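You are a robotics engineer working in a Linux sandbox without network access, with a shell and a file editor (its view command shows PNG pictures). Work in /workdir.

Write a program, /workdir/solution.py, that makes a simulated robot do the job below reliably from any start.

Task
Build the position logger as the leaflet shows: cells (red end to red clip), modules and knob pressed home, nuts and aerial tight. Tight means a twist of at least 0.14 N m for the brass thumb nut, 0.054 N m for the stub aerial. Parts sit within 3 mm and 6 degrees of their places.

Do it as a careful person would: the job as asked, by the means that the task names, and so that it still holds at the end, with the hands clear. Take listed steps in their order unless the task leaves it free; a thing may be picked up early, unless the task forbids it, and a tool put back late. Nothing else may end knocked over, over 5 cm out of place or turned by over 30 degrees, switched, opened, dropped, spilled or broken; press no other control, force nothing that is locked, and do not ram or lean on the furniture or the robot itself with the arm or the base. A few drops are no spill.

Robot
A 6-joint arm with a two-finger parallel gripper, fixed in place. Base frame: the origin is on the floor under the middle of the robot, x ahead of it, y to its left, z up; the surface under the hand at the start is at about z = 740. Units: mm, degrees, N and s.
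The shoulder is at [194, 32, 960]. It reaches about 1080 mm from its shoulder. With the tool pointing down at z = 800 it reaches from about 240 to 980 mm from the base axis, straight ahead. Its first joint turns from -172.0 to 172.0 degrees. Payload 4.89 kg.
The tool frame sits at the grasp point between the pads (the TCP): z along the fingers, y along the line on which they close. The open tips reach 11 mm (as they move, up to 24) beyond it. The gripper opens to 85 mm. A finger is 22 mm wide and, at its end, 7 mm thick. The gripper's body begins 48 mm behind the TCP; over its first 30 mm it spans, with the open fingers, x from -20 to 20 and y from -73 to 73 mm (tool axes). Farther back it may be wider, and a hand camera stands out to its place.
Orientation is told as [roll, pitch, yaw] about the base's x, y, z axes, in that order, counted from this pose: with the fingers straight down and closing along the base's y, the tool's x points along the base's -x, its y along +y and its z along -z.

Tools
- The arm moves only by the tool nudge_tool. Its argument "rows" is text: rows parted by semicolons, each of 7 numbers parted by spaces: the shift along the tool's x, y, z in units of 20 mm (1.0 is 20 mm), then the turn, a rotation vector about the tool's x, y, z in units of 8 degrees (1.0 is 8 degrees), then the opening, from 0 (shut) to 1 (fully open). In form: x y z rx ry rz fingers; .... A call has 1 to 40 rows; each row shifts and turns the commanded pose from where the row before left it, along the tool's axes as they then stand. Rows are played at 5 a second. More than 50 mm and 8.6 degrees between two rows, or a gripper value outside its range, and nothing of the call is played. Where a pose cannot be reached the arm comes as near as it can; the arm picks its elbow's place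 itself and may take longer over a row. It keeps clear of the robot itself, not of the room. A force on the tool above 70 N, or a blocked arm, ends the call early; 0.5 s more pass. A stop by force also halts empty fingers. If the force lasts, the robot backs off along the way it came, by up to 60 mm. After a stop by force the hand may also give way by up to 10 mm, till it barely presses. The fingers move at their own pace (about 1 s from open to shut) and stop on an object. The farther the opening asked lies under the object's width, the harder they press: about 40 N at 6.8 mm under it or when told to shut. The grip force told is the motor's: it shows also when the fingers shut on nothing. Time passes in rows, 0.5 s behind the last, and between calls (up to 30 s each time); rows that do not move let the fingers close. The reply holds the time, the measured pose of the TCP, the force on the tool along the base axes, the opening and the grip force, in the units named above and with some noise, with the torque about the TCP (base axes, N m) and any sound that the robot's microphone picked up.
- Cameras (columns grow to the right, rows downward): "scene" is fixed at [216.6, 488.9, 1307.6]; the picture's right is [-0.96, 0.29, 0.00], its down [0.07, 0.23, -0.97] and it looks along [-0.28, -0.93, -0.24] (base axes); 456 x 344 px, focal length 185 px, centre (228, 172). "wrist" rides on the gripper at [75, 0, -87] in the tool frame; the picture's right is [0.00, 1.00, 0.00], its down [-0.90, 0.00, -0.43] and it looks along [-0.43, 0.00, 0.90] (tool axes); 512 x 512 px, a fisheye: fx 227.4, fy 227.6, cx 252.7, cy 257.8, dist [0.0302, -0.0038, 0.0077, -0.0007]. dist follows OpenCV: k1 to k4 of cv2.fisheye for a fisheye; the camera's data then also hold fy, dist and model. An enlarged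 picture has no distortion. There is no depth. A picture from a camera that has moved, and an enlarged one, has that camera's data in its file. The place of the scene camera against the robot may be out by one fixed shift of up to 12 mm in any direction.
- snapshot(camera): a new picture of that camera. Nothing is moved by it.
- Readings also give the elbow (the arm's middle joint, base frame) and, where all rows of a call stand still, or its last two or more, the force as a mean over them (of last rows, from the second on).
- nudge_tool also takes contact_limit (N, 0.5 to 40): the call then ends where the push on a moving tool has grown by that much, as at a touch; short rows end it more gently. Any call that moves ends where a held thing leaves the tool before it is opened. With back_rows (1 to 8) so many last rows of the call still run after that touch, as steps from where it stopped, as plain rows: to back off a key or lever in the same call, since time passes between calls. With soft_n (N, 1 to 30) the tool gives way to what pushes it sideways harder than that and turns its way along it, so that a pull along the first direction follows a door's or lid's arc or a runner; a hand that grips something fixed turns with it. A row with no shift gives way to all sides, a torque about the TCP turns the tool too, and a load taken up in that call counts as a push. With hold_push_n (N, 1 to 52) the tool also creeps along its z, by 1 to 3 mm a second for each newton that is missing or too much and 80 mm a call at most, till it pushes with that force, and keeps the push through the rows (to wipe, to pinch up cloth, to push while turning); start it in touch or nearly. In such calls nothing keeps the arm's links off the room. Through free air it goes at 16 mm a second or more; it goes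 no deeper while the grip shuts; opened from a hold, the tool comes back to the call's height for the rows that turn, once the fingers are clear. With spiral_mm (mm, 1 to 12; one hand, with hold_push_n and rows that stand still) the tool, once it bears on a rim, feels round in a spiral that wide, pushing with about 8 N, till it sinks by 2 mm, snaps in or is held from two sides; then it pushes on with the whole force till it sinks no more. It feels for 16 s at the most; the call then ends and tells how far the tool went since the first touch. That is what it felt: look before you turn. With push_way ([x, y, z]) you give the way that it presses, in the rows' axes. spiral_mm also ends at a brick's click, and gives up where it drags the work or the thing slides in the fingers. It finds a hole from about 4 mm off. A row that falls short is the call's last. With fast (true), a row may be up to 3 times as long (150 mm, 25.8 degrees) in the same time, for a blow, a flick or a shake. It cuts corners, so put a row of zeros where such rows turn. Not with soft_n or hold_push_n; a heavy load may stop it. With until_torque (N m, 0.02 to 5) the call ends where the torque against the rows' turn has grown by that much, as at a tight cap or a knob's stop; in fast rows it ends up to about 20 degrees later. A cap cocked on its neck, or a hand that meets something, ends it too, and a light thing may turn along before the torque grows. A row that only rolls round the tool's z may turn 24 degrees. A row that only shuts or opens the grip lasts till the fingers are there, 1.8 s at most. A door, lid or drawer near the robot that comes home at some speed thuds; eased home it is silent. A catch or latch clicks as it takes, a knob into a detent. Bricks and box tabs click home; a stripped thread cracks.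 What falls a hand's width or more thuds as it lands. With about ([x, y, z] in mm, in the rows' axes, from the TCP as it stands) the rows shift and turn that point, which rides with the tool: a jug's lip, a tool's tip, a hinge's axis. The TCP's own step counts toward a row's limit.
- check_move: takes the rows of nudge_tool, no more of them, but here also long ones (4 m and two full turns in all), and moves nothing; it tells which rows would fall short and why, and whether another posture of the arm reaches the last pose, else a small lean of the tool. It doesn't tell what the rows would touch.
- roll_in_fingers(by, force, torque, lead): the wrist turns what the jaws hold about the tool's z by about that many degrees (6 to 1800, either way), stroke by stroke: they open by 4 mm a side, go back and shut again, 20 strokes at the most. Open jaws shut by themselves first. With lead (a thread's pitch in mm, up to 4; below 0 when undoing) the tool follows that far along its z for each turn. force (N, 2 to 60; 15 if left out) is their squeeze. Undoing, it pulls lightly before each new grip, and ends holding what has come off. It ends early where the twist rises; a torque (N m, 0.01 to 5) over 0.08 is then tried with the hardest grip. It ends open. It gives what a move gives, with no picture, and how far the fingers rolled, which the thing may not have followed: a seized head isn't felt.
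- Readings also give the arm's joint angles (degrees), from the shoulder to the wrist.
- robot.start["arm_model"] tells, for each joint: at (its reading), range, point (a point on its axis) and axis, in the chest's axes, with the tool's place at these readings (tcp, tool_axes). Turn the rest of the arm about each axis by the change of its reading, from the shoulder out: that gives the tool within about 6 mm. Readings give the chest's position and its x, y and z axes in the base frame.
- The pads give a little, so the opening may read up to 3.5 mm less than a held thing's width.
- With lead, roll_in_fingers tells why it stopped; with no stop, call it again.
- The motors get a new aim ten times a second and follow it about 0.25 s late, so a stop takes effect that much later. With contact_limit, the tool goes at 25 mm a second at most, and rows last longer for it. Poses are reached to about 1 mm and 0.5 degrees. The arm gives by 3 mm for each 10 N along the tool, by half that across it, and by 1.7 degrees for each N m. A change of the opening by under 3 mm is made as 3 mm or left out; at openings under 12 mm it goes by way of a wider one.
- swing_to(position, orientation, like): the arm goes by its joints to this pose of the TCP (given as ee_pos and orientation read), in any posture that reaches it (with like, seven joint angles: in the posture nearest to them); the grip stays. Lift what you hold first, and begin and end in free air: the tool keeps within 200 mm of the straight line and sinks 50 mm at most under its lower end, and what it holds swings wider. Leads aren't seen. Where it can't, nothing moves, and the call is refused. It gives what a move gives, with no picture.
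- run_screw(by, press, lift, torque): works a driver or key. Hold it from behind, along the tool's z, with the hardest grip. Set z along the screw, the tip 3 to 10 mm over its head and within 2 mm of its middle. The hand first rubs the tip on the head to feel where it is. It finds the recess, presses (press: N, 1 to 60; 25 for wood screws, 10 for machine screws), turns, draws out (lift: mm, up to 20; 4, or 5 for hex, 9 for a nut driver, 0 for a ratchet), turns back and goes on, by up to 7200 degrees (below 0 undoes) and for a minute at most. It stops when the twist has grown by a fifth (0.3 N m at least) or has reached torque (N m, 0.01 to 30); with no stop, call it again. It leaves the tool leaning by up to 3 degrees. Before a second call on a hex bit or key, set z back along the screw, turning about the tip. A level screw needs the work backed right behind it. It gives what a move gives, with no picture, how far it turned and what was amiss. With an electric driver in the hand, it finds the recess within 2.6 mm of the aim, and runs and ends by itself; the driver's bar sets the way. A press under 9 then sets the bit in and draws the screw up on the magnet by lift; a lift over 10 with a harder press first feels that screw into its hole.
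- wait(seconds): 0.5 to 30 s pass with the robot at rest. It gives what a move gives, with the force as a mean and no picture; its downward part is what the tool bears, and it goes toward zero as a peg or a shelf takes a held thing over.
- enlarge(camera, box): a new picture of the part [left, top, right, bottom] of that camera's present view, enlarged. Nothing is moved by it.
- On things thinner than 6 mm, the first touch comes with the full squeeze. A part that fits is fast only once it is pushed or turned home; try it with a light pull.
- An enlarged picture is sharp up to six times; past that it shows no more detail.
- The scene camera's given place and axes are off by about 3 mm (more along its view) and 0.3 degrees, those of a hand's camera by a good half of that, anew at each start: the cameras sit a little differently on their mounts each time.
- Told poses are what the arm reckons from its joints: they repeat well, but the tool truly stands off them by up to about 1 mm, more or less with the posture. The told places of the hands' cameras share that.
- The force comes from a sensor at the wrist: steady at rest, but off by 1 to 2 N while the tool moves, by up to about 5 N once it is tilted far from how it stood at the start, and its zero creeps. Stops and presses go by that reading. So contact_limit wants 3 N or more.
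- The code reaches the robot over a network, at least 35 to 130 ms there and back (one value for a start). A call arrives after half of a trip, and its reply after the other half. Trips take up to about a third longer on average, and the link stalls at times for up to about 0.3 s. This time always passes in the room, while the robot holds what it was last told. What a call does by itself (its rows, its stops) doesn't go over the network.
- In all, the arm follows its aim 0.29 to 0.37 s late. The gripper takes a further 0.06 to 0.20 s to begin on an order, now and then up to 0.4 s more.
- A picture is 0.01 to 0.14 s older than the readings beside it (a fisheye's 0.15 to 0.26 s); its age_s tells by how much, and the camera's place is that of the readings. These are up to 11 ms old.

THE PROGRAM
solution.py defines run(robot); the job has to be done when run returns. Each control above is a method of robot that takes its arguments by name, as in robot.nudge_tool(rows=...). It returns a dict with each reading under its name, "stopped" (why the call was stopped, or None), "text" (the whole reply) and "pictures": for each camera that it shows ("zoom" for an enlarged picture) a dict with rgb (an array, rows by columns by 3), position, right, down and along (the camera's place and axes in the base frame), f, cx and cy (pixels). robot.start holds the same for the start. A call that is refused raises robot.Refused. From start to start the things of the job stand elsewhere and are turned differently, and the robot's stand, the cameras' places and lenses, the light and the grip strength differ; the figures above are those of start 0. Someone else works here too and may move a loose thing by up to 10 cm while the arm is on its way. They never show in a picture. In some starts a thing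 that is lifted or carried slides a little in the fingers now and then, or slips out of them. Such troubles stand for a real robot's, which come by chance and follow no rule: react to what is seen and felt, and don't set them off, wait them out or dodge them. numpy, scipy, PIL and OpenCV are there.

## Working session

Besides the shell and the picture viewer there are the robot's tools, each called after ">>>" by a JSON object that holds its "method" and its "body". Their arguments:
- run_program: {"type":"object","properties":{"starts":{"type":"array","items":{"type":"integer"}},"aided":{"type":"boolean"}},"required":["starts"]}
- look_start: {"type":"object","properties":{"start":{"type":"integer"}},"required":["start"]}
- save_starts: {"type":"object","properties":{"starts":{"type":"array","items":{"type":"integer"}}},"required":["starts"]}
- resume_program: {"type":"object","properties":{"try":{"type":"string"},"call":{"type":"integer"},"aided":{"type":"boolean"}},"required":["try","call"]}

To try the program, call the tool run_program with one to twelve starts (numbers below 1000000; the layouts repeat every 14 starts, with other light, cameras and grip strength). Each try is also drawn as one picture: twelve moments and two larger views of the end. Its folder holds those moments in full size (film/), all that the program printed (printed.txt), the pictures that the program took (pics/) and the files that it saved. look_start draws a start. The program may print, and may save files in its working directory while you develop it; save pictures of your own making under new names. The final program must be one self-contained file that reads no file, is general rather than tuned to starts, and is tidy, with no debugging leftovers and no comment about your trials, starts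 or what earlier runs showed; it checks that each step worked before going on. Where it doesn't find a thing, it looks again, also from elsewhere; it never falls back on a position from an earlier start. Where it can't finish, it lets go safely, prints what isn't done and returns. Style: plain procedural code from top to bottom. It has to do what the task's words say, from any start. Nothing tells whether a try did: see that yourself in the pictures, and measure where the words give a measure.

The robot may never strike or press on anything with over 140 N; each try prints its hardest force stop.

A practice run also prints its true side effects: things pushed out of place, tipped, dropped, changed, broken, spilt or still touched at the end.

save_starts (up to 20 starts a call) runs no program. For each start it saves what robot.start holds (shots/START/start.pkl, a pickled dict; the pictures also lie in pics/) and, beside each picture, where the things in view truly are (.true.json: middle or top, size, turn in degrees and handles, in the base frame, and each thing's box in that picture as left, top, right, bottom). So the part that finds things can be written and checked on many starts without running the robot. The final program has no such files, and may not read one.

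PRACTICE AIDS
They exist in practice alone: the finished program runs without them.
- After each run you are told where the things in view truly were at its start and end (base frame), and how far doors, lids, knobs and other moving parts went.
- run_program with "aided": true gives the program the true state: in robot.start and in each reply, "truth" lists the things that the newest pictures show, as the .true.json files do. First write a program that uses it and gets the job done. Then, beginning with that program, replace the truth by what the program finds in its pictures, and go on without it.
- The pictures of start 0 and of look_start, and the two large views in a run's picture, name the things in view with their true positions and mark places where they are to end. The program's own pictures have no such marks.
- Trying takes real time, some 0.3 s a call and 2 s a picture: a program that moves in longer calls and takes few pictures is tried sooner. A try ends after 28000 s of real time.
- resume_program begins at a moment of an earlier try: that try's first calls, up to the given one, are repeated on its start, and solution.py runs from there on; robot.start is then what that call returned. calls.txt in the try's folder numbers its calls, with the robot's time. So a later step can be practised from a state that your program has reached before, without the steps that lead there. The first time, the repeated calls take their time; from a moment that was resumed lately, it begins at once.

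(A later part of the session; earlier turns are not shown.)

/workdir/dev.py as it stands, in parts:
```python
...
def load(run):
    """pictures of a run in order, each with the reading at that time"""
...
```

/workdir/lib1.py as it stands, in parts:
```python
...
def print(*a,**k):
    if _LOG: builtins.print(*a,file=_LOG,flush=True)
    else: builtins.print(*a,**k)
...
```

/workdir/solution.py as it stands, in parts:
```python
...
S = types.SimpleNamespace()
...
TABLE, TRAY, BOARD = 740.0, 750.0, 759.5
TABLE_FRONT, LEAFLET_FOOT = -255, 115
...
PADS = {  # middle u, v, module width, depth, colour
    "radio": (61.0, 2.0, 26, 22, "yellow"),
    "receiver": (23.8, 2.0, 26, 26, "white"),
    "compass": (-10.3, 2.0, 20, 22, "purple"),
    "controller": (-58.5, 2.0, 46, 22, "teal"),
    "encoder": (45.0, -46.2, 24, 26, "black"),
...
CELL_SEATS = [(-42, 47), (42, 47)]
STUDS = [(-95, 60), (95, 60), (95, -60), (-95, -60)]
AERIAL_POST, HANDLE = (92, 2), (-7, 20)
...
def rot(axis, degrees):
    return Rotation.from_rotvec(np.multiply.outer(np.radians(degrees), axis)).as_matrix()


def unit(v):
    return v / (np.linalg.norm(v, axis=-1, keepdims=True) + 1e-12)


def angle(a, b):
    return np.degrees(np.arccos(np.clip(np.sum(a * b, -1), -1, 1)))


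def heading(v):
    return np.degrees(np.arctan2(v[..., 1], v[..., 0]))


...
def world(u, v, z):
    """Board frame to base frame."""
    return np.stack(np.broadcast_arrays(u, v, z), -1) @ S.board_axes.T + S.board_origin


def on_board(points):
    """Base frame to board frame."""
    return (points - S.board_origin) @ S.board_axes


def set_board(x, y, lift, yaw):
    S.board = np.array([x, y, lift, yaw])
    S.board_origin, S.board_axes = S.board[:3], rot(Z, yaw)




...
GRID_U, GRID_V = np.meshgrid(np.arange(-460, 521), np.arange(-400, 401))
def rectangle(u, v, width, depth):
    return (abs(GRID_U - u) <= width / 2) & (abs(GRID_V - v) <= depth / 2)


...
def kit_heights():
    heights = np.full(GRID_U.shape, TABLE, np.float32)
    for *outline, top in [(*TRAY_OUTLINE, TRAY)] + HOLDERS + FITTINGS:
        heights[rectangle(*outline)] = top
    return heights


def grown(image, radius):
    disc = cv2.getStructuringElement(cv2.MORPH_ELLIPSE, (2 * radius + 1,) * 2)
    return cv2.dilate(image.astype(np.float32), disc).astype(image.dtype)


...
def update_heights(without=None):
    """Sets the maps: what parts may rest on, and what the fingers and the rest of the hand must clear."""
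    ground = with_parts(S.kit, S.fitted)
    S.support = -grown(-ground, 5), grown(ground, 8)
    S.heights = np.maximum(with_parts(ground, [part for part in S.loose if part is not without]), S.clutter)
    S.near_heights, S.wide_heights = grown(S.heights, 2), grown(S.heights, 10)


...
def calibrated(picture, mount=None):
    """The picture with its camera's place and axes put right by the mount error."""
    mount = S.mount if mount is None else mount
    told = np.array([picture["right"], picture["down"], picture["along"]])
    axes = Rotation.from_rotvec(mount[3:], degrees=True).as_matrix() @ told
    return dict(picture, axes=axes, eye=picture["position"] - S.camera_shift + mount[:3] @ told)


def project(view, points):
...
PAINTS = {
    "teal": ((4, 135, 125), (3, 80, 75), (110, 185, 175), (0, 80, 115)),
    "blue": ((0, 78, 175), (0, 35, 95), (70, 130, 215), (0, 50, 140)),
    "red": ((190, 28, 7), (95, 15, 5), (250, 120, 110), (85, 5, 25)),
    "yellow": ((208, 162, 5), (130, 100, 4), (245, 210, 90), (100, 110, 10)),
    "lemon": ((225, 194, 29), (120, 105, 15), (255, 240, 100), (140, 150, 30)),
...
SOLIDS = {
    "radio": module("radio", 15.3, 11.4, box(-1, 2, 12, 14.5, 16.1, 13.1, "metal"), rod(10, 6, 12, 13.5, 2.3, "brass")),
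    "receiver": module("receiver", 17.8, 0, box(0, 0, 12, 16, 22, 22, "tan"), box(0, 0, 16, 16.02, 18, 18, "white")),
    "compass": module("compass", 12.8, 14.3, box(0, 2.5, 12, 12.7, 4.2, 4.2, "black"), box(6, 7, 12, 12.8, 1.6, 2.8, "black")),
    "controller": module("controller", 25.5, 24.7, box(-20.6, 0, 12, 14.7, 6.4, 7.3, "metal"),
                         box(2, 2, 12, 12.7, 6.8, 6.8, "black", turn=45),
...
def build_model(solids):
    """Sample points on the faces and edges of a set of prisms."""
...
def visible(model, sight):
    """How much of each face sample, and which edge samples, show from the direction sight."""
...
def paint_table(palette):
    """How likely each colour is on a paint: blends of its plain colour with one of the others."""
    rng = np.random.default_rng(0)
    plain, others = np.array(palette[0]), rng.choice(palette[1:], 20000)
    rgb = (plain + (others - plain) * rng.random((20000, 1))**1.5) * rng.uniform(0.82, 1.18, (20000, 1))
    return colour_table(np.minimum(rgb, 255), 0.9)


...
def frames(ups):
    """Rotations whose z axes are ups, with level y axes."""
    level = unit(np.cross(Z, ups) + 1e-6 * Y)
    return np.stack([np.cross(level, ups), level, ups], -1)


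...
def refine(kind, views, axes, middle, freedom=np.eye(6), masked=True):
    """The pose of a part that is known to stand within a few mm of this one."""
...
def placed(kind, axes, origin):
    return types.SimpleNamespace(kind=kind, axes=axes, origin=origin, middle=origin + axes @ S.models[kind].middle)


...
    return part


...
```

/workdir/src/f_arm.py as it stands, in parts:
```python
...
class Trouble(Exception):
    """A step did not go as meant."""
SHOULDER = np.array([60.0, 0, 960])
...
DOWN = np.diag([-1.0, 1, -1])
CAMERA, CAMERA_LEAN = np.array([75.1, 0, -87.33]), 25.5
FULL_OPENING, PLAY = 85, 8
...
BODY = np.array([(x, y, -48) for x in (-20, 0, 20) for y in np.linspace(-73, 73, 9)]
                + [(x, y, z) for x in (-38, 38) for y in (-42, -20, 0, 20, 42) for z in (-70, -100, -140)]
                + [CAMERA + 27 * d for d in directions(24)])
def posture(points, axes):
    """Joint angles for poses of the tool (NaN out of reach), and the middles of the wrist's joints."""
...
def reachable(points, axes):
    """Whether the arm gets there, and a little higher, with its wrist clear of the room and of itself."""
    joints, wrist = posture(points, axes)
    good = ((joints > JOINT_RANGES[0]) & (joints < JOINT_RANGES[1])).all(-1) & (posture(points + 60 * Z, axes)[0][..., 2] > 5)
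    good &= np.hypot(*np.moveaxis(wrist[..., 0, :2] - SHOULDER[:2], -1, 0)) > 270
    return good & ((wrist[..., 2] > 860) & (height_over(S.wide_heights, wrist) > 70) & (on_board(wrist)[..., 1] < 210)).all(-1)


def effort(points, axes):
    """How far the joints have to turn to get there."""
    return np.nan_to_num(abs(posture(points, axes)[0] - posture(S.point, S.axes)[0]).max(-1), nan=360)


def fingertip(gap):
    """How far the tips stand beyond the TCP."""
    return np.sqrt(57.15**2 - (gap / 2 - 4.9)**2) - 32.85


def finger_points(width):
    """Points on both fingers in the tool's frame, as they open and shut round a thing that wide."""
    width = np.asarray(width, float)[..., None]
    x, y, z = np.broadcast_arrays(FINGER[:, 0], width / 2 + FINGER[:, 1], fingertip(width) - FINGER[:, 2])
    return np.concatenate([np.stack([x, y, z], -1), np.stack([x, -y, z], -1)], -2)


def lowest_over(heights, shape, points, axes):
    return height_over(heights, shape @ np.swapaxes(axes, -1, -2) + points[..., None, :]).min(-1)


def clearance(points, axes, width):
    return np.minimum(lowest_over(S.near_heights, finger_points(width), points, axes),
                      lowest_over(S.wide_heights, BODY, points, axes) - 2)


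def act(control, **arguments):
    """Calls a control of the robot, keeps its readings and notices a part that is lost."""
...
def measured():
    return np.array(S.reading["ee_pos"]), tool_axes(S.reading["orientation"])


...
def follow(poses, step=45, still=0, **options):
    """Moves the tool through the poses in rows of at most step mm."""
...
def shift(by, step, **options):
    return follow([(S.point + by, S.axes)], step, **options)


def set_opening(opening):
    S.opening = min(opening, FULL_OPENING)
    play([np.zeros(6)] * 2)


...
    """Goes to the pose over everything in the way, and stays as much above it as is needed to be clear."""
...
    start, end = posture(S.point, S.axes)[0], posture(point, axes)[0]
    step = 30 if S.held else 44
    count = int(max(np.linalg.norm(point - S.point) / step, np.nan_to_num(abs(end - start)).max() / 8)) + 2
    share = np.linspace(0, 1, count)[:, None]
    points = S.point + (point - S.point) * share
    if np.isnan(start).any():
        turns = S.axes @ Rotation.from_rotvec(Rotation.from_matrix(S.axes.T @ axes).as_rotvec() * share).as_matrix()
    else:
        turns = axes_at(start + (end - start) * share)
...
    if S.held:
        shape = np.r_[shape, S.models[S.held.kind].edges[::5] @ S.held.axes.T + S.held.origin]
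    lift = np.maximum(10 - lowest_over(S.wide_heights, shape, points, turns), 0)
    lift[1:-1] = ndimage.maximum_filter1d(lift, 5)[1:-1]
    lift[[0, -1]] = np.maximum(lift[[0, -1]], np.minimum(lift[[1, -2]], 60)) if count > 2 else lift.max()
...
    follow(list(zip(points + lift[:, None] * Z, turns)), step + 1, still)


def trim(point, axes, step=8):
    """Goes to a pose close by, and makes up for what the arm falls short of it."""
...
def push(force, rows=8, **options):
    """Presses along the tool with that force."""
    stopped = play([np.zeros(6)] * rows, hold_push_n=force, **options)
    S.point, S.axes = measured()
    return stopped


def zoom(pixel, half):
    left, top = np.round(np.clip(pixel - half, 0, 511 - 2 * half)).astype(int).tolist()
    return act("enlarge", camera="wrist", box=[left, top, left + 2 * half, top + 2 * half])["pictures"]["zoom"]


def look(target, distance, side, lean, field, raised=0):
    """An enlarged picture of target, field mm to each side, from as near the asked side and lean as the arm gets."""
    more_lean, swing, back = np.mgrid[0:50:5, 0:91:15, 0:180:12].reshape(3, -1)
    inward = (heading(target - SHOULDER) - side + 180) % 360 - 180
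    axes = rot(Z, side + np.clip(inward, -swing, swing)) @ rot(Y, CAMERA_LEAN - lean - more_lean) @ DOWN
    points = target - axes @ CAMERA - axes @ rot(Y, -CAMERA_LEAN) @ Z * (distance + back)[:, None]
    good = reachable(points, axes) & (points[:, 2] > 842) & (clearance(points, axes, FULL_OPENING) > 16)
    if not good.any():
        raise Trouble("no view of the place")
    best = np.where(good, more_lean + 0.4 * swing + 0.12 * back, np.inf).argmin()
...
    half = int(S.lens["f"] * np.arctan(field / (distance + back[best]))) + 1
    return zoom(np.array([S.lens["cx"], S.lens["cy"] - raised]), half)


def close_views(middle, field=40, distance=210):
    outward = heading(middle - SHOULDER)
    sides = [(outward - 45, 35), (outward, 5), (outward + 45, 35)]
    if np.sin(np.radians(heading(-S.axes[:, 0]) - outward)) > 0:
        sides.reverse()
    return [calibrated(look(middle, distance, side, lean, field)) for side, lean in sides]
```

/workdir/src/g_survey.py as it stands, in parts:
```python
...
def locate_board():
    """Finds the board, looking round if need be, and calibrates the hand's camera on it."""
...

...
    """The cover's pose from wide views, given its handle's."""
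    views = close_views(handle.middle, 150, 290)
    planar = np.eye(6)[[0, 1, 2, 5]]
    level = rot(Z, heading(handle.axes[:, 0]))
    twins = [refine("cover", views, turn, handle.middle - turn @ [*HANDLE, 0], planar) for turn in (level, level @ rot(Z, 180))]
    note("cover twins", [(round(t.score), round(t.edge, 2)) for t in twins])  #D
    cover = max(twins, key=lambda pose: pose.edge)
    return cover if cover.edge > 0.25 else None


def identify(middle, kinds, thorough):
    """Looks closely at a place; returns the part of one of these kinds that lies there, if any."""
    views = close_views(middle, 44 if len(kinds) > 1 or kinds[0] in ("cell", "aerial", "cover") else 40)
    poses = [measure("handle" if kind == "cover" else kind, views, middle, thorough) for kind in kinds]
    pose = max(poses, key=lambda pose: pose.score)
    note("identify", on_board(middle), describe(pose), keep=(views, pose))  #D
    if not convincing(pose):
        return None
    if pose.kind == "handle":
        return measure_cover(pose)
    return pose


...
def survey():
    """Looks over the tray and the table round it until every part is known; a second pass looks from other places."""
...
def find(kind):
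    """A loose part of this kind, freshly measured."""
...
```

```bash
cd /workdir; ls src; cat > src/h_handling.py <<'E'


# ---------------------------------------------------------------- planning a grasp
# Diameter, and the stretch of its axis, by which a round part is held.
ROUND_GRIPS = {"cell": (18.3, 20, 44), "pillar": (10.5, 0, 24), "nut": (19.1, 5, 14), "knob": (17.2, 0, 16), "aerial": (13.3, 0, 24)}
# How far the tips reach past the middle of that stretch when the part goes to its seat: first and second choice.
SEATING_DEPTHS = {"cell": (6, 4), "pillar": (3, -2), "nut": (5, 3), "knob": (3.5, 0), "aerial": (7.5, 5), "cover": (11, 9)}


def grip_lines(kind, seating):
    """The ways to close on a part: direction, width, middle and half of the line that the pads bear on, cost."""
    if kind == "cover":
        return [(way, 12, np.array([*HANDLE, 19]), 27 * X, 0) for way in (Y, -Y)]
    if kind in PADS:
        _, _, width, depth, _ = PADS[kind]
        return ([(way, depth, 11.15 * Z, width / 2 * X, 0) for way in (Y, -Y)]
                + [(way, width, 11.15 * Z, depth / 2 * Y, 2 if seating else 0.3) for way in (X, -X)])
    diameter, low, high = ROUND_GRIPS[kind]
    lines = [(way, diameter, (low + high) / 2 * Z, (high - low) / 2 * Z, 0) for way in rot(Z, np.arange(0, 360, 15)) @ Y]
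    by_the_ends = not seating and kind in ("pillar", "nut", "knob")
    return lines + [(way, high, high / 2 * Z, 4 * X, 3) for way in (Z, -Z)] * by_the_ends


def chosen(grasps, which):
    return types.SimpleNamespace(**{name: values[which] for name, values in vars(grasps).items()})


def way_out(axes):
    """The most upward direction in the plane of the pads."""
    return unit(Z - axes[..., 1] * axes[..., 2:, 1])


def possible_grasps(part, seating):
    """The tool's poses in the part's frame at which it can be taken where it lies, the best first."""
    if seating:
        pitches = (-90, 90) if part.kind == "cell" else (0,)
        depths, shifts = SEATING_DEPTHS.get(part.kind, (5.2, 3.3)), (0, -4, 4) if part.kind in (*PADS, "cell") else (0,)
    else:
        pitches, depths, shifts = np.arange(0, 360, 7.5), np.arange(7, -8, -2), np.arange(-9, 10, 3)
    pitch, depth, aside = (grid.ravel() for grid in np.meshgrid(pitches, depths, shifts))
    families = []
    for closing, width, middle, half, cost in grip_lines(part.kind, seating):
        slope = abs((part.axes @ closing)[2])
        along = rot(closing, pitch) @ (-Z if abs(closing[2]) < 0.5 else X)
        across = np.cross(closing, along)
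        lean = angle(along @ part.axes.T, -Z)
        line = np.linspace(-1, 1, 21)[:, None] * half
        on_pad = (abs(line @ across.T - aside) < 10) & (line @ along.T < depth - 1)
        covered = on_pad.mean(0) * 2 * np.linalg.norm(half)
        cost = cost + (lean / 35)**2 + 12 * slope**2 + abs(aside) / 5 + (depths[0] - depth) / 8 + np.maximum(14 - covered, 0) / 4
        keep = (lean < 64) & (slope < 0.45) & (covered > 5)
        families.append([np.stack([across, np.broadcast_to(closing, along.shape), along], -1)[keep],
                         (middle + along * (depth - fingertip(width))[:, None] + across * aside[:, None])[keep],
                         np.full(keep.sum(), float(width)), cost[keep]])
    grasps = types.SimpleNamespace(**dict(zip(("axes", "point", "width", "cost"), map(np.concatenate, zip(*families)))))
    update_heights(without=part)
    grasps = chosen(grasps, reachable(part.origin + grasps.point @ part.axes.T, part.axes @ grasps.axes))
    points, axes = part.origin + grasps.point @ part.axes.T, part.axes @ grasps.axes
    room = np.minimum(clearance(points, axes, grasps.width), clearance(points + 10 * way_out(axes), axes, grasps.width))
    crowded = lowest_over(S.wide_heights, finger_points(grasps.width), points, axes) < 0
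    grasps.cost += np.maximum(3 - room, 0) / 2 + 0.6 * crowded + effort(points, axes) / 250
    update_heights()
    order = np.argsort(grasps.cost)
    return chosen(grasps, order[room[order] > 1.2])


def plan_seating(part, seat):
    """A grasp, and the tool's pose at the seat, that put the part in with the tool upright; None if there is none."""
    if part.kind != "cell" and angle(part.axes[:, 2], Z) > 12:
        return None
    turns = rot(Z, np.arange(0, 360, 15) if part.kind in ROUND_GRIPS else [0])
    goals = S.board_axes @ rot(Y, 90 * (part.kind == "cell")) @ turns
    grasps = possible_grasps(part, True)
    which, goal = np.nonzero((goals[None] @ grasps.axes[:, None])[..., 2, 2] < -0.999)
    grasps = chosen(grasps, which)
    points, axes = world(*seat) + np.einsum("nij,nj->ni", goals[goal], grasps.point), goals[goal] @ grasps.axes
    update_heights(without=part)
    good = reachable(points, axes) & (clearance(points, axes, grasps.width) > 1)
    crowded = lowest_over(S.wide_heights, finger_points(grasps.width), points, axes) < 0
    update_heights()
    if not good.any():
        return None
    best = np.where(good, grasps.cost + 0.4 * crowded + abs(posture(points, axes)[0][:, 5]) / 150, np.inf).argmin()
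    return chosen(grasps, best), points[best], axes[best]


def free_spots():
    """A few open places on the tray, well within reach."""
    room = cv2.distanceTransform((S.near_heights == TRAY).astype(np.uint8) & rectangle(0, -55, 590, 270), cv2.DIST_L2, 5)
    reach = np.linalg.norm(world(GRID_U, GRID_V, 0)[..., :2] - SHOULDER[:2], axis=-1)
    merit = np.minimum(room, 36) - abs(reach - 650) / 40 - np.maximum(reach - 800, 0) / 4 - 100 * (room < 14)
    spots = []
    for _ in range(6):
        cell = np.unravel_index(merit.argmax(), merit.shape)
        spots.append(world(GRID_U[cell], GRID_V[cell], TRAY))
        merit[np.hypot(GRID_U - GRID_U[cell], GRID_V - GRID_V[cell]) < 45] = -np.inf
    return np.array(spots)


def plan_setting_down(kind, grasps):
    """The grasp, and the tool's pose at a free spot, that leave the part as nearly upright as can be; and their cost."""
    model, leans = S.models[kind], np.arange(-60, 61, 7.5)
    level = rot(Y, leans) @ DOWN
    ups = np.einsum("gij,lj->gli", grasps.axes, level[:, 2])
    tcp_height = np.einsum("gli,gi->gl", ups, grasps.point) - (ups @ model.corners.T).min(-1)
    room = tcp_height + np.minimum((finger_points(grasps.width) @ level[:, 2].T).min(1), (BODY @ level[:, 2].T).min(0) - 2)
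    tilt = abs(angle(ups, Z) - 90 * (kind == "cell"))
    cost = grasps.cost[:, None] + np.minimum(tilt, 7.5) / 2 + tilt / 4 + (leans / 35)**2 + np.maximum(3 - room, 0) / 2 + 1000 * (room < 1.3)
    spots, yaws = free_spots(), rot(Z, np.arange(0, 360, 15))
    rank, yaw = (grid.ravel() for grid in np.mgrid[:len(spots), :len(yaws)])
    for g, lean in zip(*np.unravel_index(np.argsort(cost, axis=None)[:400], cost.shape)):
        grasp, axes = chosen(grasps, g), yaws[yaw] @ level[lean]
        points = spots[rank] + axes @ ((grasp.point - model.middle) @ grasp.axes)
        points[:, 2] = spots[0, 2] + tcp_height[g, lean]
        good = reachable(points, axes) & (clearance(points, axes, grasp.width) > 1)
        if good.any():
            joints = posture(points, axes)[0]
            best = np.where(good, 25 * rank + abs(joints[:, 5]) / 2 + abs(joints[:, 4] - 90) / 2, np.inf).argmin()
            note("set down: tilt", tilt[g, lean], "lean", leans[lean], "room", room[g, lean], "at", on_board(spots[rank[best]]))  #D
            return cost[g, lean], grasp, points[best], axes[best]
    return None


def tidied(part):
    """The part's pose with a slight tilt taken as none, and a round part's y axis level."""
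    axes = part.axes
    if part.kind == "pillar" and axes[2, 2] < 0:
        axes = axes @ rot(X, 180)
    if angle(axes[:, 2], Z) < 4:
        axes = rot(Z, heading(axes[:, 0]))
    if part.kind in ROUND_GRIPS:
        axes = frames(axes[:, 2])
    part.axes, part.origin = axes, part.middle - axes @ S.models[part.kind].middle
    return part


# ---------------------------------------------------------------- taking and leaving parts
def pick(part, grasp):
    point, axes = part.origin + part.axes @ grasp.point, part.axes @ grasp.axes
    out = way_out(axes)
    note("pick lean", angle(axes[:, 2], -Z), "width", grasp.width, "cost", grasp.cost, "grasp", grasp.point)  #D
    travel(point + 16 * out, axes, grasp.width + PLAY)
    if follow([(point + 16 * out, axes), (point + 0.5 * out, axes)], 4, contact_limit=6) and (S.point - point) @ out > 2.5:
        raise Trouble("the fingers met something on their way down")
    trim(point, axes)
    error = (measured()[0] - point) @ axes * [1, 0, 1]
    set_opening(0)
    note("gap", S.reading["finger_gap"], "F", S.reading["ft_force"])  #D
    if not -5.5 < S.reading["finger_gap"] - grasp.width < 2:
        raise Trouble("the fingers did not close on the part")
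    S.held = placed(part.kind, grasp.axes.T, -grasp.point @ grasp.axes - error)
    S.held.width = grasp.width
    S.loose = [other for other in S.loose if other is not part]
    update_heights()
    shift(9 * out, 3)


def slide_in_fingers():
    """Looks at the held part and takes its place in the fingers from that; returns how far it has slid and turned."""
    point, axes = measured()
    expected = placed(S.held.kind, axes @ S.held.axes, point + axes @ S.held.origin)
    lens = dict(S.lens, eye=point + axes @ CAMERA, axes=S.camera_axes @ axes.T)
    half = min(int((S.models[expected.kind].radius + 14) * 1.75), 150)
    view = calibrated(zoom(project(lens, expected.middle), half))
    freedom = np.array([[*axes[:, 0], 0, 0, 0], [*axes[:, 1] / 4, 0, 0, 0], [*axes[:, 2], 0, 0, 0], [0, 0, 0, *axes[:, 1]]])
    seen = refine(expected.kind, [view], expected.axes, expected.middle, freedom, masked=False)
    slide = (seen.middle - expected.middle) @ axes
    turn = Rotation.from_matrix(seen.axes @ expected.axes.T).as_rotvec(degrees=True) @ axes[:, 1]
    note("in hand", expected.kind, slide, "turn", turn, "edge", seen.edge, "gap", S.reading["finger_gap"], keep=([view], seen))  #D
    return slide, turn


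def let_go():
    """Opens the fingers just enough, and rises; returns where the part was left."""
    point, axes = measured()
    held, S.held = S.held, None
    set_opening(held.width + PLAY)
    shift(8 * Z, 4)
    return placed(held.kind, axes @ held.axes, point + axes @ held.origin)


def set_down(point, axes, moved):
    travel(point + 4 * Z, axes, still=2)
    slide_in_fingers()
    follow([(point - 1.5 * Z, axes)], 1.5, contact_limit=3)
    note("down", (measured()[0] - point), S.reading["stopped"] and "touch", S.reading["ft_force"])  #D
    S.loose.append(let_go())
    S.loose[-1].moved = moved
    update_heights()


def stand_up(part):
    """Moves a part that cannot go straight to its seat to a free spot, turning it upright as far as the hand can."""
    twins = [part]
    if part.kind == "pillar" and part.axes[2, 2] < 0.5:
        twins.append(placed("pillar", part.axes @ rot(X, 180), 2 * part.middle - part.origin))
    plans = []
    for twin in twins:
        part.axes, part.origin = twin.axes, twin.origin
        grasps = possible_grasps(part, False)
        plan = len(grasps.cost) and plan_setting_down(part.kind, chosen(grasps, slice(3000)))
        plans += [(*plan, part.axes, part.origin)] if plan else []
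    if not plans:
        raise Trouble(f"the {part.kind} cannot be taken where it lies")
    _, grasp, point, axes, part.axes, part.origin = min(plans, key=lambda plan: plan[0])
    pick(part, grasp)
    set_down(point, axes, part.moved + 1)


def free_the_hand():
    """After trouble: backs off upward, and sets down what is still held."""
    S.point, S.axes = measured()
    if not S.held:
        set_opening(max(S.opening, S.reading["finger_gap"] + PLAY * (S.opening == 0)))
        shift(12 * Z, 4)
        return
    shift(6 * Z, 2)
    grasp = types.SimpleNamespace(axes=S.held.axes.T[None], point=-(S.held.origin @ S.held.axes)[None],
                                  width=np.array([S.held.width]), cost=np.zeros(1))
    plan = plan_setting_down(S.held.kind, grasp)
    set_down(*plan[2:], 1)
E
cat > src/i_job.py <<'E'


# ---------------------------------------------------------------- fitting the parts
COVER_LEVEL = BOARD + 24
STEPS = ([("cell", (u - 32.2, v, 771)) for u, v in CELL_SEATS]
         + [(name, (u, v, BOARD)) for name, (u, v, *_) in PADS.items()]
         + [("pillar", (u, v, BOARD)) for u, v in STUDS]
         + [("cover", (0, 0, COVER_LEVEL))]
         + [("nut", (u, v, COVER_LEVEL + 3)) for u, v in STUDS]
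         + [("aerial", (*AERIAL_POST, 788)), ("knob", (*PADS["encoder"][:2], 789))])
# How far above its seat a part first meets what takes it.
ENTRIES = {"cell": 15, "pillar": 35, "cover": 15, "nut": 8, "aerial": 6, "knob": 10}
# Lead of the thread in mm, and the twist to tighten it to in N m.
THREADS = {"nut": (0.8, 0.22), "aerial": (0.7, 0.08)}


def lower(point, axes, entry):
    """Brings the held part over its seat and down till it touches; returns how far above the seat that is."""
    over = point + (entry + 3) * Z
    travel(over, axes, still=2)
    slide_in_fingers()
    if follow([(over, axes)], 4, contact_limit=5):
        raise Trouble("the part met something above its seat")
    trim(over, axes)
    S.snapped = False
    follow([(point - 1.5 * Z, axes)], 1.5, contact_limit=4)
    state("touch", point)  #D
    return measured()[0][2] - point[2]


def press_with_fingertips(kind, seat, axes):
    """Presses on the top of a part with the shut fingers."""
    top = 9.1 if kind == "cell" else S.models[kind].corners[:, 2].max()
    point = world(*seat) + 32.2 * S.board_axes[:, 0] * (kind == "cell") + (top - fingertip(0)) * Z
    travel(point + 14 * Z, axes)
    set_opening(0)
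    follow([(point, axes)], 2, contact_limit=4)
    state("tips touch", point)  #D
    push(50, 12)
    state("tips push", point)  #D
    push(1)
    shift(10 * Z, 5)


def press_home(kind, seat, point, axes):
    """Puts in a cell, a module or the knob, and presses until it snaps."""
    entry = ENTRIES.get(kind, 6.5)
    height = lower(point, axes, entry)
    if height > entry - 2 and not S.snapped:
        push(12, 4, spiral_mm=3)
        state("spiral", point)  #D
        if measured()[0][2] - point[2] > entry - 1.8 and not S.snapped:
            raise Trouble(f"the {kind} did not enter its seat")
    for force in (20, 32):
        if not S.snapped:
            push(force)
            state(f"push {force}", point)  #D
    push(1)
    state("unload", point)  #D
    part = let_go()
    if not S.snapped:
        press_with_fingertips(kind, seat, axes)
    return part


def slip_on(kind, point, axes):
    """Lowers a pillar or the cover over the studs."""
    if lower(point, axes, ENTRIES[kind]) > 3:
        push(6, 4, spiral_mm=4)
        state("spiral", point)  #D
        follow([(np.r_[S.point[:2], point[2] - 1.5], S.axes)], 1.5, contact_limit=5)
        state("touch", point)  #D
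        if measured()[0][2] - point[2] > 3:
            raise Trouble(f"the {kind} did not go over its studs")
    return let_go()


def screw_on(kind, point, axes):
    """Sets a nut or the aerial on its thread and turns it until it is tight."""
    lead, torque = THREADS[kind]
    lower(point, axes, ENTRIES[kind])
    push(8, 4, spiral_mm=3)
    state("spiral", point)  #D
    push(1)
    state("unload", point)  #D
    if measured()[0][2] - point[2] > ENTRIES[kind] - 1.3:
        raise Trouble(f"the {kind} did not find its thread")
    held, S.held = S.held, None
    for _ in range(5):
        text = act("roll_in_fingers", by=1800, lead=lead, torque=torque)["text"]
        S.point, S.axes = measured()
        S.opening = S.reading["finger_gap"]
        state("roll", point)  #D
        if "torque asked" in text:
            S.held = held
            return let_go()
        if "nothing" in text:
            break
    raise Trouble(f"the {kind} did not come tight")


def seated(part, seat):
    """Looks whether the part is in its seat."""
    kind = part.kind
    expected = placed(kind, part.axes, world(*seat))
    views = close_views(expected.middle, 150, 290) if kind == "cover" else close_views(expected.middle, 44)
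    seen = refine(kind, views, expected.axes, expected.middle)
    note("seated", kind, (seen.middle - expected.middle) @ S.board_axes, "tilt", angle(seen.axes[:, 2], expected.axes[:, 2]), "edge", seen.edge, "col", seen.colour, "snap", S.snapped, keep=(views, seen))  #D
    return seen.edge > 0.22 and np.linalg.norm(seen.middle - expected.middle) < 4 and angle(seen.axes[:, 2], expected.axes[:, 2]) < 8


def fit(kind, seat):
    """Does one step of the leaflet; returns whether it is done."""
    troubles = 0
    for _ in range(14):
        try:
            part = tidied(find(kind))
            plan = plan_seating(part, seat)
            if not plan:
                stand_up(part)
                continue
            grasp, point, axes = plan
            pick(part, grasp)
            if kind in THREADS:
                part = screw_on(kind, point, axes)
            elif kind in ("pillar", "cover"):
                part = slip_on(kind, point, axes)
            else:
                part = press_home(kind, seat, point, axes)
            S.loose.append(part)
            update_heights()
            if seated(part, seat):
                S.loose.pop()
                S.fitted.append(placed(kind, part.axes, world(*seat)))
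                update_heights()
                return True
            raise Trouble(f"the {kind} is not in its seat")
        except Trouble as trouble:
            print(f"{kind}: {trouble}")
            note("TROUBLE", kind, trouble)  #D
            troubles += 1
            try:
                free_the_hand()
            except Trouble as trouble:
                print(f"{kind}: {trouble}")
            if troubles == 5:
                break
    return False


def prepare(robot):
    S.robot, S.reading, S.lens = robot, robot.start, robot.start["pictures"]["wrist"]
    S.point, S.axes = measured()
    S.opening, S.held, S.snapped = FULL_OPENING, None, False
    S.mount, S.camera_shift = np.zeros(6), S.lens["position"] - S.point - S.axes @ CAMERA
    S.camera_axes = np.array([S.lens["right"], S.lens["down"], S.lens["along"]]) @ S.axes
    S.paints = {name: paint_table(palette) for name, palette in PAINTS.items()}
    S.models = {kind: build_model(solids) for kind, solids in SOLIDS.items()}
    S.kinds, S.loose, S.fitted = [kind for kind, _ in STEPS], [], []
    S.kit = kit_heights()
    S.board_area = grown((S.kit >= BOARD) & rectangle(0, 0, 240, 170), 5)
    S.clutter = np.clip(TABLE + 1.1 * (GRID_V - LEAFLET_FOOT), 812, 1020).astype(np.float32)
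    update_heights()


def run(robot):
    robot = logged(robot)  #D
    prepare(robot)
    done = 0
    try:
        done = resume()  #D
        if not done:  #D
            locate_board()  #D
            survey()  #D
        #F locate_board()
        #F survey()
        while done < len(STEPS) and checkpoint(done) and fit(*STEPS[done]):  #D
        #F while done < len(STEPS) and fit(*STEPS[done]):
            done += 1
        look(world(0, 0, BOARD), 300, S.board[3] + 90, 15, 150)
    except Trouble as trouble:
        print(trouble)
    note("END", done)  #D
    if done < len(STEPS):
        print("Not done:", ", ".join(kind for kind, _ in STEPS[done:]))
    else:
        print("The position logger is built.")
E
cat > src/z_dev.py <<'E'


# ---------------------------------------------------------------- DEV ONLY
import pickle, time, os
np.set_printoptions(precision=2, suppress=True, linewidth=200)
DEV = types.SimpleNamespace(out=None, calls=0, pics=0, t0=time.time(), log=[])
RESUME, LAST_STEP = None, 99


def note(*args, keep=None):
    if DEV.out is None:
        DEV.out = open("out.txt", "w")
    tag = ""
    if keep and len(keep) == 2:
        views, pose = keep
        m, ims = S.models[pose.kind], []
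        for view in views:
            c = project(view, pose.middle); half = min((m.radius + 10) * view["f"] / np.linalg.norm(pose.middle - view["eye"]), 256); k = 150 / half
            im = cv2.warpAffine(view["rgb"][:, :, ::-1].copy(), np.array([[k, 0, 150 - k * c[0]], [0, k, 150 - k * c[1]]]), (300, 300), flags=cv2.INTER_CUBIC)
            e = visible(m, unit(view["eye"] - pose.middle) @ pose.axes)[1] > 0
            for p in ((project(view, m.edges[e] @ pose.axes.T + pose.origin) - c) * k + 150)[::2]:
                cv2.circle(im, (int(p[0] * 4), int(p[1] * 4)), 3, (255, 0, 255), -1, cv2.LINE_AA, 2)
            ims.append(im)
        DEV.pics += 1; tag = f"[o{DEV.pics:03d}]"
        cv2.imwrite(f"o{DEV.pics:03d}.jpg", np.hstack(ims))
        DEV.log.append((DEV.calls, args[0], [{k: v for k, v in view.items() if k not in ("rgb", "colours")} for view in views], vars(pose).copy(), S.held and vars(S.held).copy(), measured()))
    elif keep:
        cv2.imwrite(f"map{DEV.calls}.png", np.clip((S.heights[::-1] - 735) * 3, 0, 255).astype(np.uint8))
    print(f"{DEV.calls} {S.reading['time']:.0f}s", *[f"{a:.2f}" if isinstance(a, (float, np.floating)) else a for a in args], tag, file=DEV.out, flush=True)


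def describe(p):
    return f"{p.kind} {on_board(p.middle).round(1)} tilt {angle(p.axes[:, 2], Z):.0f} s{p.score:.0f} e{p.edge:.2f} c{p.colour:.2f} lead {p.lead:.0f}"


def state(tag, point):
    r = S.reading
    extra = [l[:110] for l in r["text"].split("\n") if l.startswith(("heard", "stopped", "the tool went", "fingers rolled"))]
    note("  ", tag, (measured()[0] - point) @ S.board_axes, "F", r["ft_force"], "gap", r["finger_gap"], *[l for l in extra if "changed by as much" not in l])


def logged(robot):
    class Proxy:
        start, Refused = robot.start, robot.Refused

        def __getattr__(self, name):
            def call(**kw):
                DEV.calls += 1
                r = getattr(robot, name)(**kw)
                if "ee_pos" in r and (r["stopped"] and "as much as was asked" not in r["stopped"] and "spiral_mm" not in kw or "heard" in r["text"] and "snap" not in r["text"]):
                    note("!!", name, r["stopped"], [l for l in r["text"].split("\n") if "heard" in l], on_board(np.array(r["ee_pos"])), r["ft_force"], r["finger_gap"])
                if "ee_pos" in r and name == "nudge_tool" and len(kw) == 1 and not r["stopped"] and np.linalg.norm(S.point - r["ee_pos"]) > 4:
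                    note("!! off", S.point - r["ee_pos"], r["joint angles"])
                return r
            return call
    return Proxy()


KEEP = "mount camera_shift camera_axes board board_origin board_axes white_balance loose fitted clutter lens point axes opening".split()


def checkpoint(done):
    note("STEP", done, STEPS[done][0], f"real {time.time() - DEV.t0:.0f}")
    kept = {k: getattr(S, k) for k in KEEP}
    kept["lens"] = {k: v for k, v in S.lens.items() if k != "rgb"}
    kept["clutter"] = cv2.imencode(".png", S.clutter.astype(np.uint16))[1]
    pickle.dump((kept, DEV.calls), open(f"step{done}.pkl", "wb"))
    pickle.dump(DEV.log, open("fits.pkl", "wb"))
    return done <= LAST_STEP


def resume():
    if not RESUME:
        return 0
    kept, DEV.calls = pickle.load(open(f"/workdir/runs/{RESUME[0]}/step{RESUME[1]}.pkl", "rb"))
    kept["clutter"] = cv2.imdecode(kept["clutter"], -1).astype(np.float32)
    vars(S).update(kept)
    update_heights()
    return RESUME[1]
E
cat > build.py <<'E'
import sys,glob,re
final='final' in sys.argv
out=[]
for f in sorted(glob.glob('/workdir/src/[a-y]_*.py')):
    for l in open(f).read().split('\n')[:-1]:
        if final:
            if l.rstrip().endswith('#D'): continue
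            l=l.replace('#F ','')
        out.append(l)
s='\n'.join(out)+'\n'
if not final:
    s+=open('/workdir/src/z_dev.py').read()
    for a in sys.argv[1:]: s+=a+'\n'
open('/workdir/solution.py','w').write(s)
compile(s,'s','exec'); print(len(out),'lines')
E
python - <<'E'
s=open('src/f_arm.py').read()
s=s.replace('''def travel(point, axes, still=0):
    """Goes to the pose over everything in the way, and stays as much above it as is needed to be clear."""
''','''def travel(point, axes, opening=None, still=0):
    """Goes to the pose over everything in the way, and stays as much above it as is needed to be clear."""
    opening = S.opening if opening is None else opening
''')
s=s.replace('''    shape = np.r_[finger_points(max(S.reading["finger_gap"], S.opening)), BODY]
''','''    gap = S.reading["finger_gap"]
    shape = np.r_[finger_points(np.linspace(gap, gap if S.held else opening, 3)).reshape(-1, 3), BODY]
''')
s=s.replace('''    follow(list(zip(points + lift[:, None] * Z, turns)), step + 1, still)
''','''    if opening != S.opening and lift[0] > 0:
        shift(lift[0] * Z, 20)
    S.opening = opening
    follow(list(zip(points + lift[:, None] * Z, turns)), step + 1, still)
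''')
s=s.replace('''    S.opening = FULL_OPENING
    travel(points[best], axes[best], still=3)''','''    travel(points[best], axes[best], FULL_OPENING, still=3)''')
open('src/f_arm.py','w').write(s)
s=open('src/g_survey.py').read()
s=s.replace('''def measure_cover(axes, handle):''','''def measure_cover(handle):''').replace("heading(axes[:, 0]))\n    twins","heading(handle.axes[:, 0]))\n    twins").replace("measure_cover(pose.axes, pose)","measure_cover(pose)")
open('src/g_survey.py','w').write(s)
E
python build.py
cat > t16.py <<'E'
# offline planner test on the dataset's measured poses
import sys,pickle,time,os
exec(open('/workdir/solution.py').read())
os.chdir('/workdir/v')
st=pickle.load(open('/workdir/shots/0/start.pkl','rb'))
t0=time.time(); prepare(types.SimpleNamespace(start=st)); print('prepare',time.time()-t0)
S.clutter=S.kit*0
F={}
for k in SOLIDS:
    if os.path.exists(f'fit_{k}.pkl'):
        for s,t,p in pickle.load(open(f'fit_{k}.pkl','rb')): F.setdefault(s,[]).append(p)
def note(*a,**k):
    global last; last=' '.join(f"{x:.1f}" if isinstance(x,(float,np.floating)) else str(x) for x in a)
for s in [int(a) for a in sys.argv[1:]] or range(14):
    set_board(*pickle.load(open('cal.pkl','rb'))[s][1]); S.loose=[tidied(p) for p in F[s]]+[placed('aerial',np.eye(3),world(180,-173,750)),placed('cover',S.board_axes@rot(Z,90),world(-215,-55,762))]; S.fitted=[]; update_heights()
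    S.point,S.axes=world(100,-100,880),rot(Z,heading(S.board_origin-SHOULDER))@DOWN
    for kind,seat in STEPS:
        c=[p for p in S.loose if p.kind==kind]
        if not c: continue
        p=c[0]; t0=time.time(); plan=plan_seating(p,seat)
        if not plan:
            g=possible_grasps(p,False); pl=len(g.cost) and plan_setting_down(kind,chosen(g,slice(3000)))
            print(s,kind,'t%.0f'%angle(p.axes[:,2],Z),on_board(p.middle).round(),len(g.cost),pl and 'pick %.0f w%.0f cost %.1f %s'%(angle((p.axes@pl[1].axes)[:,2],-Z),pl[1].width,pl[0],last),'%.1fs'%(time.time()-t0))
        elif plan[0].cost>2.5: print(s,kind,'direct cost %.1f'%plan[0].cost,plan[0].width)
        S.loose=[q for q in S.loose if q is not p]; S.fitted.append(placed(kind,S.board_axes@rot(Y,90*(kind=='cell')),world(*seat))); update_heights()
E
python t16.py
```

```text
a_geometry.py
b_world.py
c_camera.py
d_models.py
e_fit.py
f_arm.py
g_survey.py
1413 lines
prepare 2.954270124435425
0 radio t0 [305.   2. 757.] 196 pick 15 w22 cost 0.8 set down: tilt 0.0 lean -15.0 room 3.5 at [ 110. -142.  750.] 0.3s
0 controller t0 [ 340. -127.  747.] 236 pick 8 w22 cost 0.5 set down: tilt 0.0 lean -7.5 room 4.8 at [ 110. -142.  750.] 0.3s
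0 encoder t109 [332. -46. 749.] 0 0 0.1s
0 nut t91 [ 329. -196.  749.] 60 pick 1 w19 cost 19.4 set down: tilt 45.0 lean -45.0 room 2.6 at [-152.  -31.  750.] 0.2s
1 radio t0 [319. -11. 747.] 0 0 0.2s
1 receiver t51 [138. 103. 753.] 0 0 0.1s
1 encoder t131 [314.  45. 754.] 241 pick 4 w26 cost 26.8 set down: tilt 75.0 lean 60.0 room 3.3 at [ 211. -106.  750.] 0.2s
1 pillar t88 [  46. -221.  746.] 65 pick 28 w10 cost 8.1 set down: tilt 0.0 lean 60.0 room 3.0 at [ 211. -106.  750.] 0.3s
1 nut t179 [  79. -234.  746.] 0 0 0.3s
1 nut t90 [-162. -224.  749.] 234 pick 15 w19 cost 13.8 set down: tilt 15.0 lean 60.0 room 2.1 at [-152.  -31.  750.] 0.2s
2 radio t0 [322. -65. 747.] 0 0 0.2s
2 receiver t0 [ 213. -216.  748.] 4 pick 15 w26 cost 6.3 set down: tilt 0.0 lean 15.0 room 7.7 at [ 211. -106.  750.] 0.3s
2 controller t52 [262. 109. 746.] 10 pick 1 w46 cost 9.0 set down: tilt 0.0 lean 52.5 room 1.9 at [ 211. -106.  750.] 0.2s
2 encoder t109 [215.   1. 758.] 282 pick 27 w26 cost 16.8 set down: tilt 37.5 lean -45.0 room 5.1 at [ 211. -106.  750.] 0.2s
2 screen t37 [318. 101. 746.] 207 pick 1 w35 cost 2.7 set down: tilt 0.0 lean -37.5 room 2.1 at [ 211. -106.  750.] 0.2s
2 charger t71 [191. 106. 749.] 374 pick 18 w24 cost 5.0 set down: tilt 0.0 lean 52.5 room 3.0 at [ 211. -106.  750.] 0.2s
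2 nut t90 [-128. -225.  749.] 212 pick 15 w19 cost 13.9 set down: tilt 15.0 lean 60.0 room 2.1 at [-152.  -31.  750.] 0.2s
2 nut t90 [  22. -223.  750.] 258 pick 23 w19 cost 13.1 set down: tilt 7.5 lean 60.0 room 1.7 at [-152.  -31.  750.] 0.2s
3 receiver t0 [179. 108. 748.] 6 pick 15 w26 cost 5.6 set down: tilt 0.0 lean 15.0 room 8.5 at [ 211. -106.  750.] 0.3s
3 compass t0 [135.  27. 756.] 238 pick 8 w20 cost 2.3 set down: tilt 0.0 lean -7.5 room 3.6 at [ 211. -106.  750.] 0.3s
3 controller t0 [318.  21. 747.] 4 pick 23 w46 cost 6.5 set down: tilt 0.0 lean 22.5 room 6.7 at [ 211. -106.  750.] 0.3s
3 encoder t109 [336. -88. 749.] 268 pick 41 w26 cost 15.2 set down: tilt 7.5 lean 60.0 room 1.8 at [ 211. -106.  750.] 0.2s
3 screen t37 [272. 104. 747.] 202 pick 22 w35 cost 3.2 set down: tilt 0.0 lean -15.0 room 5.4 at [ 211. -106.  750.] 0.2s
3 charger t174 [ 115. -235.  746.] 0 0 0.1s
3 nut t92 [ -97. -225.  749.] 168 pick 9 w19 cost 15.3 set down: tilt 22.5 lean 60.0 room 2.3 at [ 211. -106.  750.] 0.2s
4 compass t0 [273. 143. 746.] 273 pick 15 w20 cost 1.2 set down: tilt 0.0 lean -15.0 room 3.5 at [ 211. -106.  750.] 0.3s
4 controller t0 [329.   3. 746.] 18 pick 8 w46 cost 3.7 set down: tilt 0.0 lean -7.5 room 3.9 at [ 211. -106.  750.] 0.3s
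4 encoder t109 [248.  12. 758.] 432 pick 49 w26 cost 9.3 set down: tilt 0.0 lean 60.0 room 3.1 at [ 211. -106.  750.] 0.2s
4 charger t0 [ 141. -217.  747.] 0 0 0.3s
4 pillar t88 [  42. -223.  746.] 74 pick 28 w10 cost 7.4 set down: tilt 0.0 lean 60.0 room 3.0 at [ 211. -106.  750.] 0.3s
5 radio t0 [ 327. -126.  748.] 251 pick 0 w26 cost 1.6 set down: tilt 0.0 lean 0.0 room 8.1 at [ 211. -106.  750.] 0.3s
5 compass t0 [231. 140. 747.] 455 pick 8 w22 cost 0.5 set down: tilt 0.0 lean -7.5 room 2.8 at [ 211. -106.  750.] 0.3s
5 controller t52 [325.  50. 747.] 10 pick 15 w46 cost 13.9 set down: tilt 7.5 lean 60.0 room 4.4 at [ 211. -106.  750.] 0.2s
5 encoder t109 [238. -40. 759.] 737 pick 64 w26 cost 9.4 set down: tilt 0.0 lean -45.0 room 3.4 at [ 211. -106.  750.] 0.2s
5 screen t59 [322. -62. 753.] 537 pick 21 w33 cost 3.2 set down: tilt 0.0 lean -37.5 room 3.7 at [ 211. -106.  750.] 0.2s
5 charger t71 [119. 106. 750.] 277 pick 18 w24 cost 5.4 set down: tilt 0.0 lean 52.5 room 1.8 at [ 211. -106.  750.] 0.2s
5 pillar t88 [  98. -218.  746.] 49 pick 36 w10 cost 7.2 set down: tilt 0.0 lean 52.5 room 5.1 at [ 211. -106.  750.] 0.3s
6 encoder t45 [333. -66. 756.] 419 pick 22 w24 cost 3.1 set down: tilt 0.0 lean -22.5 room 4.2 at [ 211. -106.  750.] 0.2s
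6 screen direct cost 3.4 35.0
6 nut t91 [ -72. -219.  749.] 123 pick 16 w19 cost 14.9 set down: tilt 15.0 lean 60.0 room 2.1 at [-152.  -31.  750.] 0.2s
7 radio t0 [322.  93. 747.] 25 pick 30 w26 cost 4.3 set down: tilt 0.0 lean -30.0 room 2.6 at [131. -85. 750.] 0.3s
7 controller t0 [287.  24. 757.] 392 pick 15 w22 cost 0.8 set down: tilt 0.0 lean -15.0 room 3.5 at [131. -85. 750.] 0.3s
7 encoder t109 [ 333. -106.  749.] 239 pick 3 w26 cost 21.6 set down: tilt 52.5 lean 60.0 room 4.4 at [ 151. -142.  750.] 0.2s
7 pillar t88 [  -5. -222.  746.] 80 pick 28 w10 cost 7.4 set down: tilt 0.0 lean 60.0 room 3.0 at [  31. -142.  750.] 0.3s
8 radio t0 [321. -85. 747.] 17 pick 15 w26 cost 4.6 set down: tilt 0.0 lean 15.0 room 6.6 at [ 211. -106.  750.] 0.3s
8 compass t0 [129. -55. 756.] 382 pick 0 w20 cost 1.1 set down: tilt 0.0 lean 0.0 room 4.1 at [ 211. -106.  750.] 0.3s
8 encoder t109 [284.  38. 759.] 328 pick 11 w26 cost 18.6 set down: tilt 37.5 lean 60.0 room 5.0 at [ 211. -106.  750.] 0.2s
8 charger t0 [ 139. -218.  747.] 88 pick 15 w24 cost 4.4 set down: tilt 0.0 lean -15.0 room 6.6 at [ 211. -106.  750.] 0.3s
8 nut t92 [-153. -216.  749.] 71 pick 9 w19 cost 16.4 set down: tilt 22.5 lean 60.0 room 4.9 at [-152.  -31.  750.] 0.2s
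8 nut direct cost 3.8 19.1
9 radio t0 [295. 113. 747.] 0 0 0.2s
9 controller t0 [345.  33. 747.] 122 pick 30 w22 cost 2.3 set down: tilt 0.0 lean -30.0 room 3.1 at [ 208. -102.  750.] 0.3s
9 encoder t109 [ 256. -125.  759.] 458 pick 42 w26 cost 15.0 set down: tilt 7.5 lean 60.0 room 2.8 at [ 208. -102.  750.] 0.2s
9 pillar t0 [190. 121. 752.] 3542 pick 8 w10 cost 0.3 set down: tilt 0.0 lean -7.5 room 3.6 at [ 211. -106.  750.] 0.5s
9 nut t54 [  47. -220.  748.] 254 pick 39 w19 cost 4.9 set down: tilt 0.0 lean 15.0 room 3.0 at [-152.  -31.  750.] 0.3s
10 cell direct cost 3.3 18.3
10 controller t0 [263. 112. 747.] 24 pick 15 w22 cost 3.0 set down: tilt 0.0 lean -15.0 room 3.9 at [ 211. -106.  750.] 0.3s
10 encoder t99 [243.  -3. 760.] 282 pick 39 w26 cost 8.3 set down: tilt 0.0 lean 60.0 room 4.1 at [  68. -142.  750.] 0.2s
10 screen t0 [307.  50. 756.] 109 pick 15 w33 cost 0.8 set down: tilt 0.0 lean -15.0 room 3.5 at [ 211. -106.  750.] 0.3s
10 pillar t88 [  87. -222.  746.] 83 pick 28 w10 cost 7.3 set down: tilt 0.0 lean 60.0 room 3.0 at [  68. -142.  750.] 0.3s
10 nut t91 [  23. -219.  749.] 161 pick 16 w19 cost 14.5 set down: tilt 15.0 lean 60.0 room 2.1 at [-152.  -31.  750.] 0.2s
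10 nut t54 [ -24. -214.  749.] 181 pick 32 w19 cost 5.4 set down: tilt 0.0 lean 22.5 room 2.5 at [-152.  -31.  750.] 0.3s
11 compass t0 [177. 123. 746.] 294 pick 8 w22 cost 1.3 set down: tilt 0.0 lean 7.5 room 4.8 at [ -15. -142.  750.] 0.3s
11 controller t0 [ 339. -117.  748.] 78 pick 8 w46 cost 1.3 set down: tilt 0.0 lean -7.5 room 2.8 at [ -15. -142.  750.] 0.3s
11 encoder t109 [297.  85. 758.] 124 pick 42 w26 cost 12.0 set down: tilt 7.5 lean 60.0 room 2.4 at [ -15. -142.  750.] 0.2s
11 screen t0 [246. 109. 746.] 54 pick 23 w33 cost 2.8 set down: tilt 0.0 lean -22.5 room 3.9 at [ -15. -142.  750.] 0.3s
11 nut t55 [  58. -214.  748.] 89 pick 47 w19 cost 6.5 set down: tilt 0.0 lean 7.5 room 4.7 at [-152.  -31.  750.] 0.3s
12 radio t0 [334.  22. 747.] 521 pick 0 w26 cost 1.2 set down: tilt 0.0 lean 0.0 room 4.1 at [ 207. -102.  750.] 0.4s
12 controller t29 [ 323. -102.  752.] 471 pick 23 w22 cost 2.0 set down: tilt 0.0 lean -7.5 room 6.7 at [ 207. -102.  750.] 0.2s
12 encoder t109 [ 256. -118.  759.] 725 pick 49 w26 cost 10.4 set down: tilt 0.0 lean 60.0 room 1.5 at [ 207. -102.  750.] 0.2s
12 charger t0 [191. 107. 747.] 0 0 0.3s
12 pillar t89 [ -95. -226.  746.] 126 pick 29 w10 cost 7.7 set down: tilt 0.0 lean 60.0 room 3.0 at [208. -47. 750.] 0.3s
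12 nut t54 [ -64. -214.  749.] 203 pick 32 w19 cost 5.2 set down: tilt 0.0 lean 22.5 room 2.5 at [-135. -155.  750.] 0.3s
13 cell t89 [ -93. -116.  759.] 9 pick 1 w18 cost 4.3 set down: tilt 0.0 lean 0.0 room 8.2 at [ 211. -106.  750.] 0.4s
13 radio t61 [319. -48. 750.] 209 pick 16 w22 cost 4.2 set down: tilt 0.0 lean -45.0 room 4.1 at [207. -47. 750.] 0.2s
13 compass t0 [125. 107. 746.] 52 pick 8 w22 cost 3.2 set down: tilt 0.0 lean -7.5 room 3.9 at [ 211. -106.  750.] 0.3s
13 encoder t109 [ 299. -124.  759.] 499 pick 19 w26 cost 15.0 set down: tilt 30.0 lean 60.0 room 2.7 at [ 211. -106.  750.] 0.2s
```

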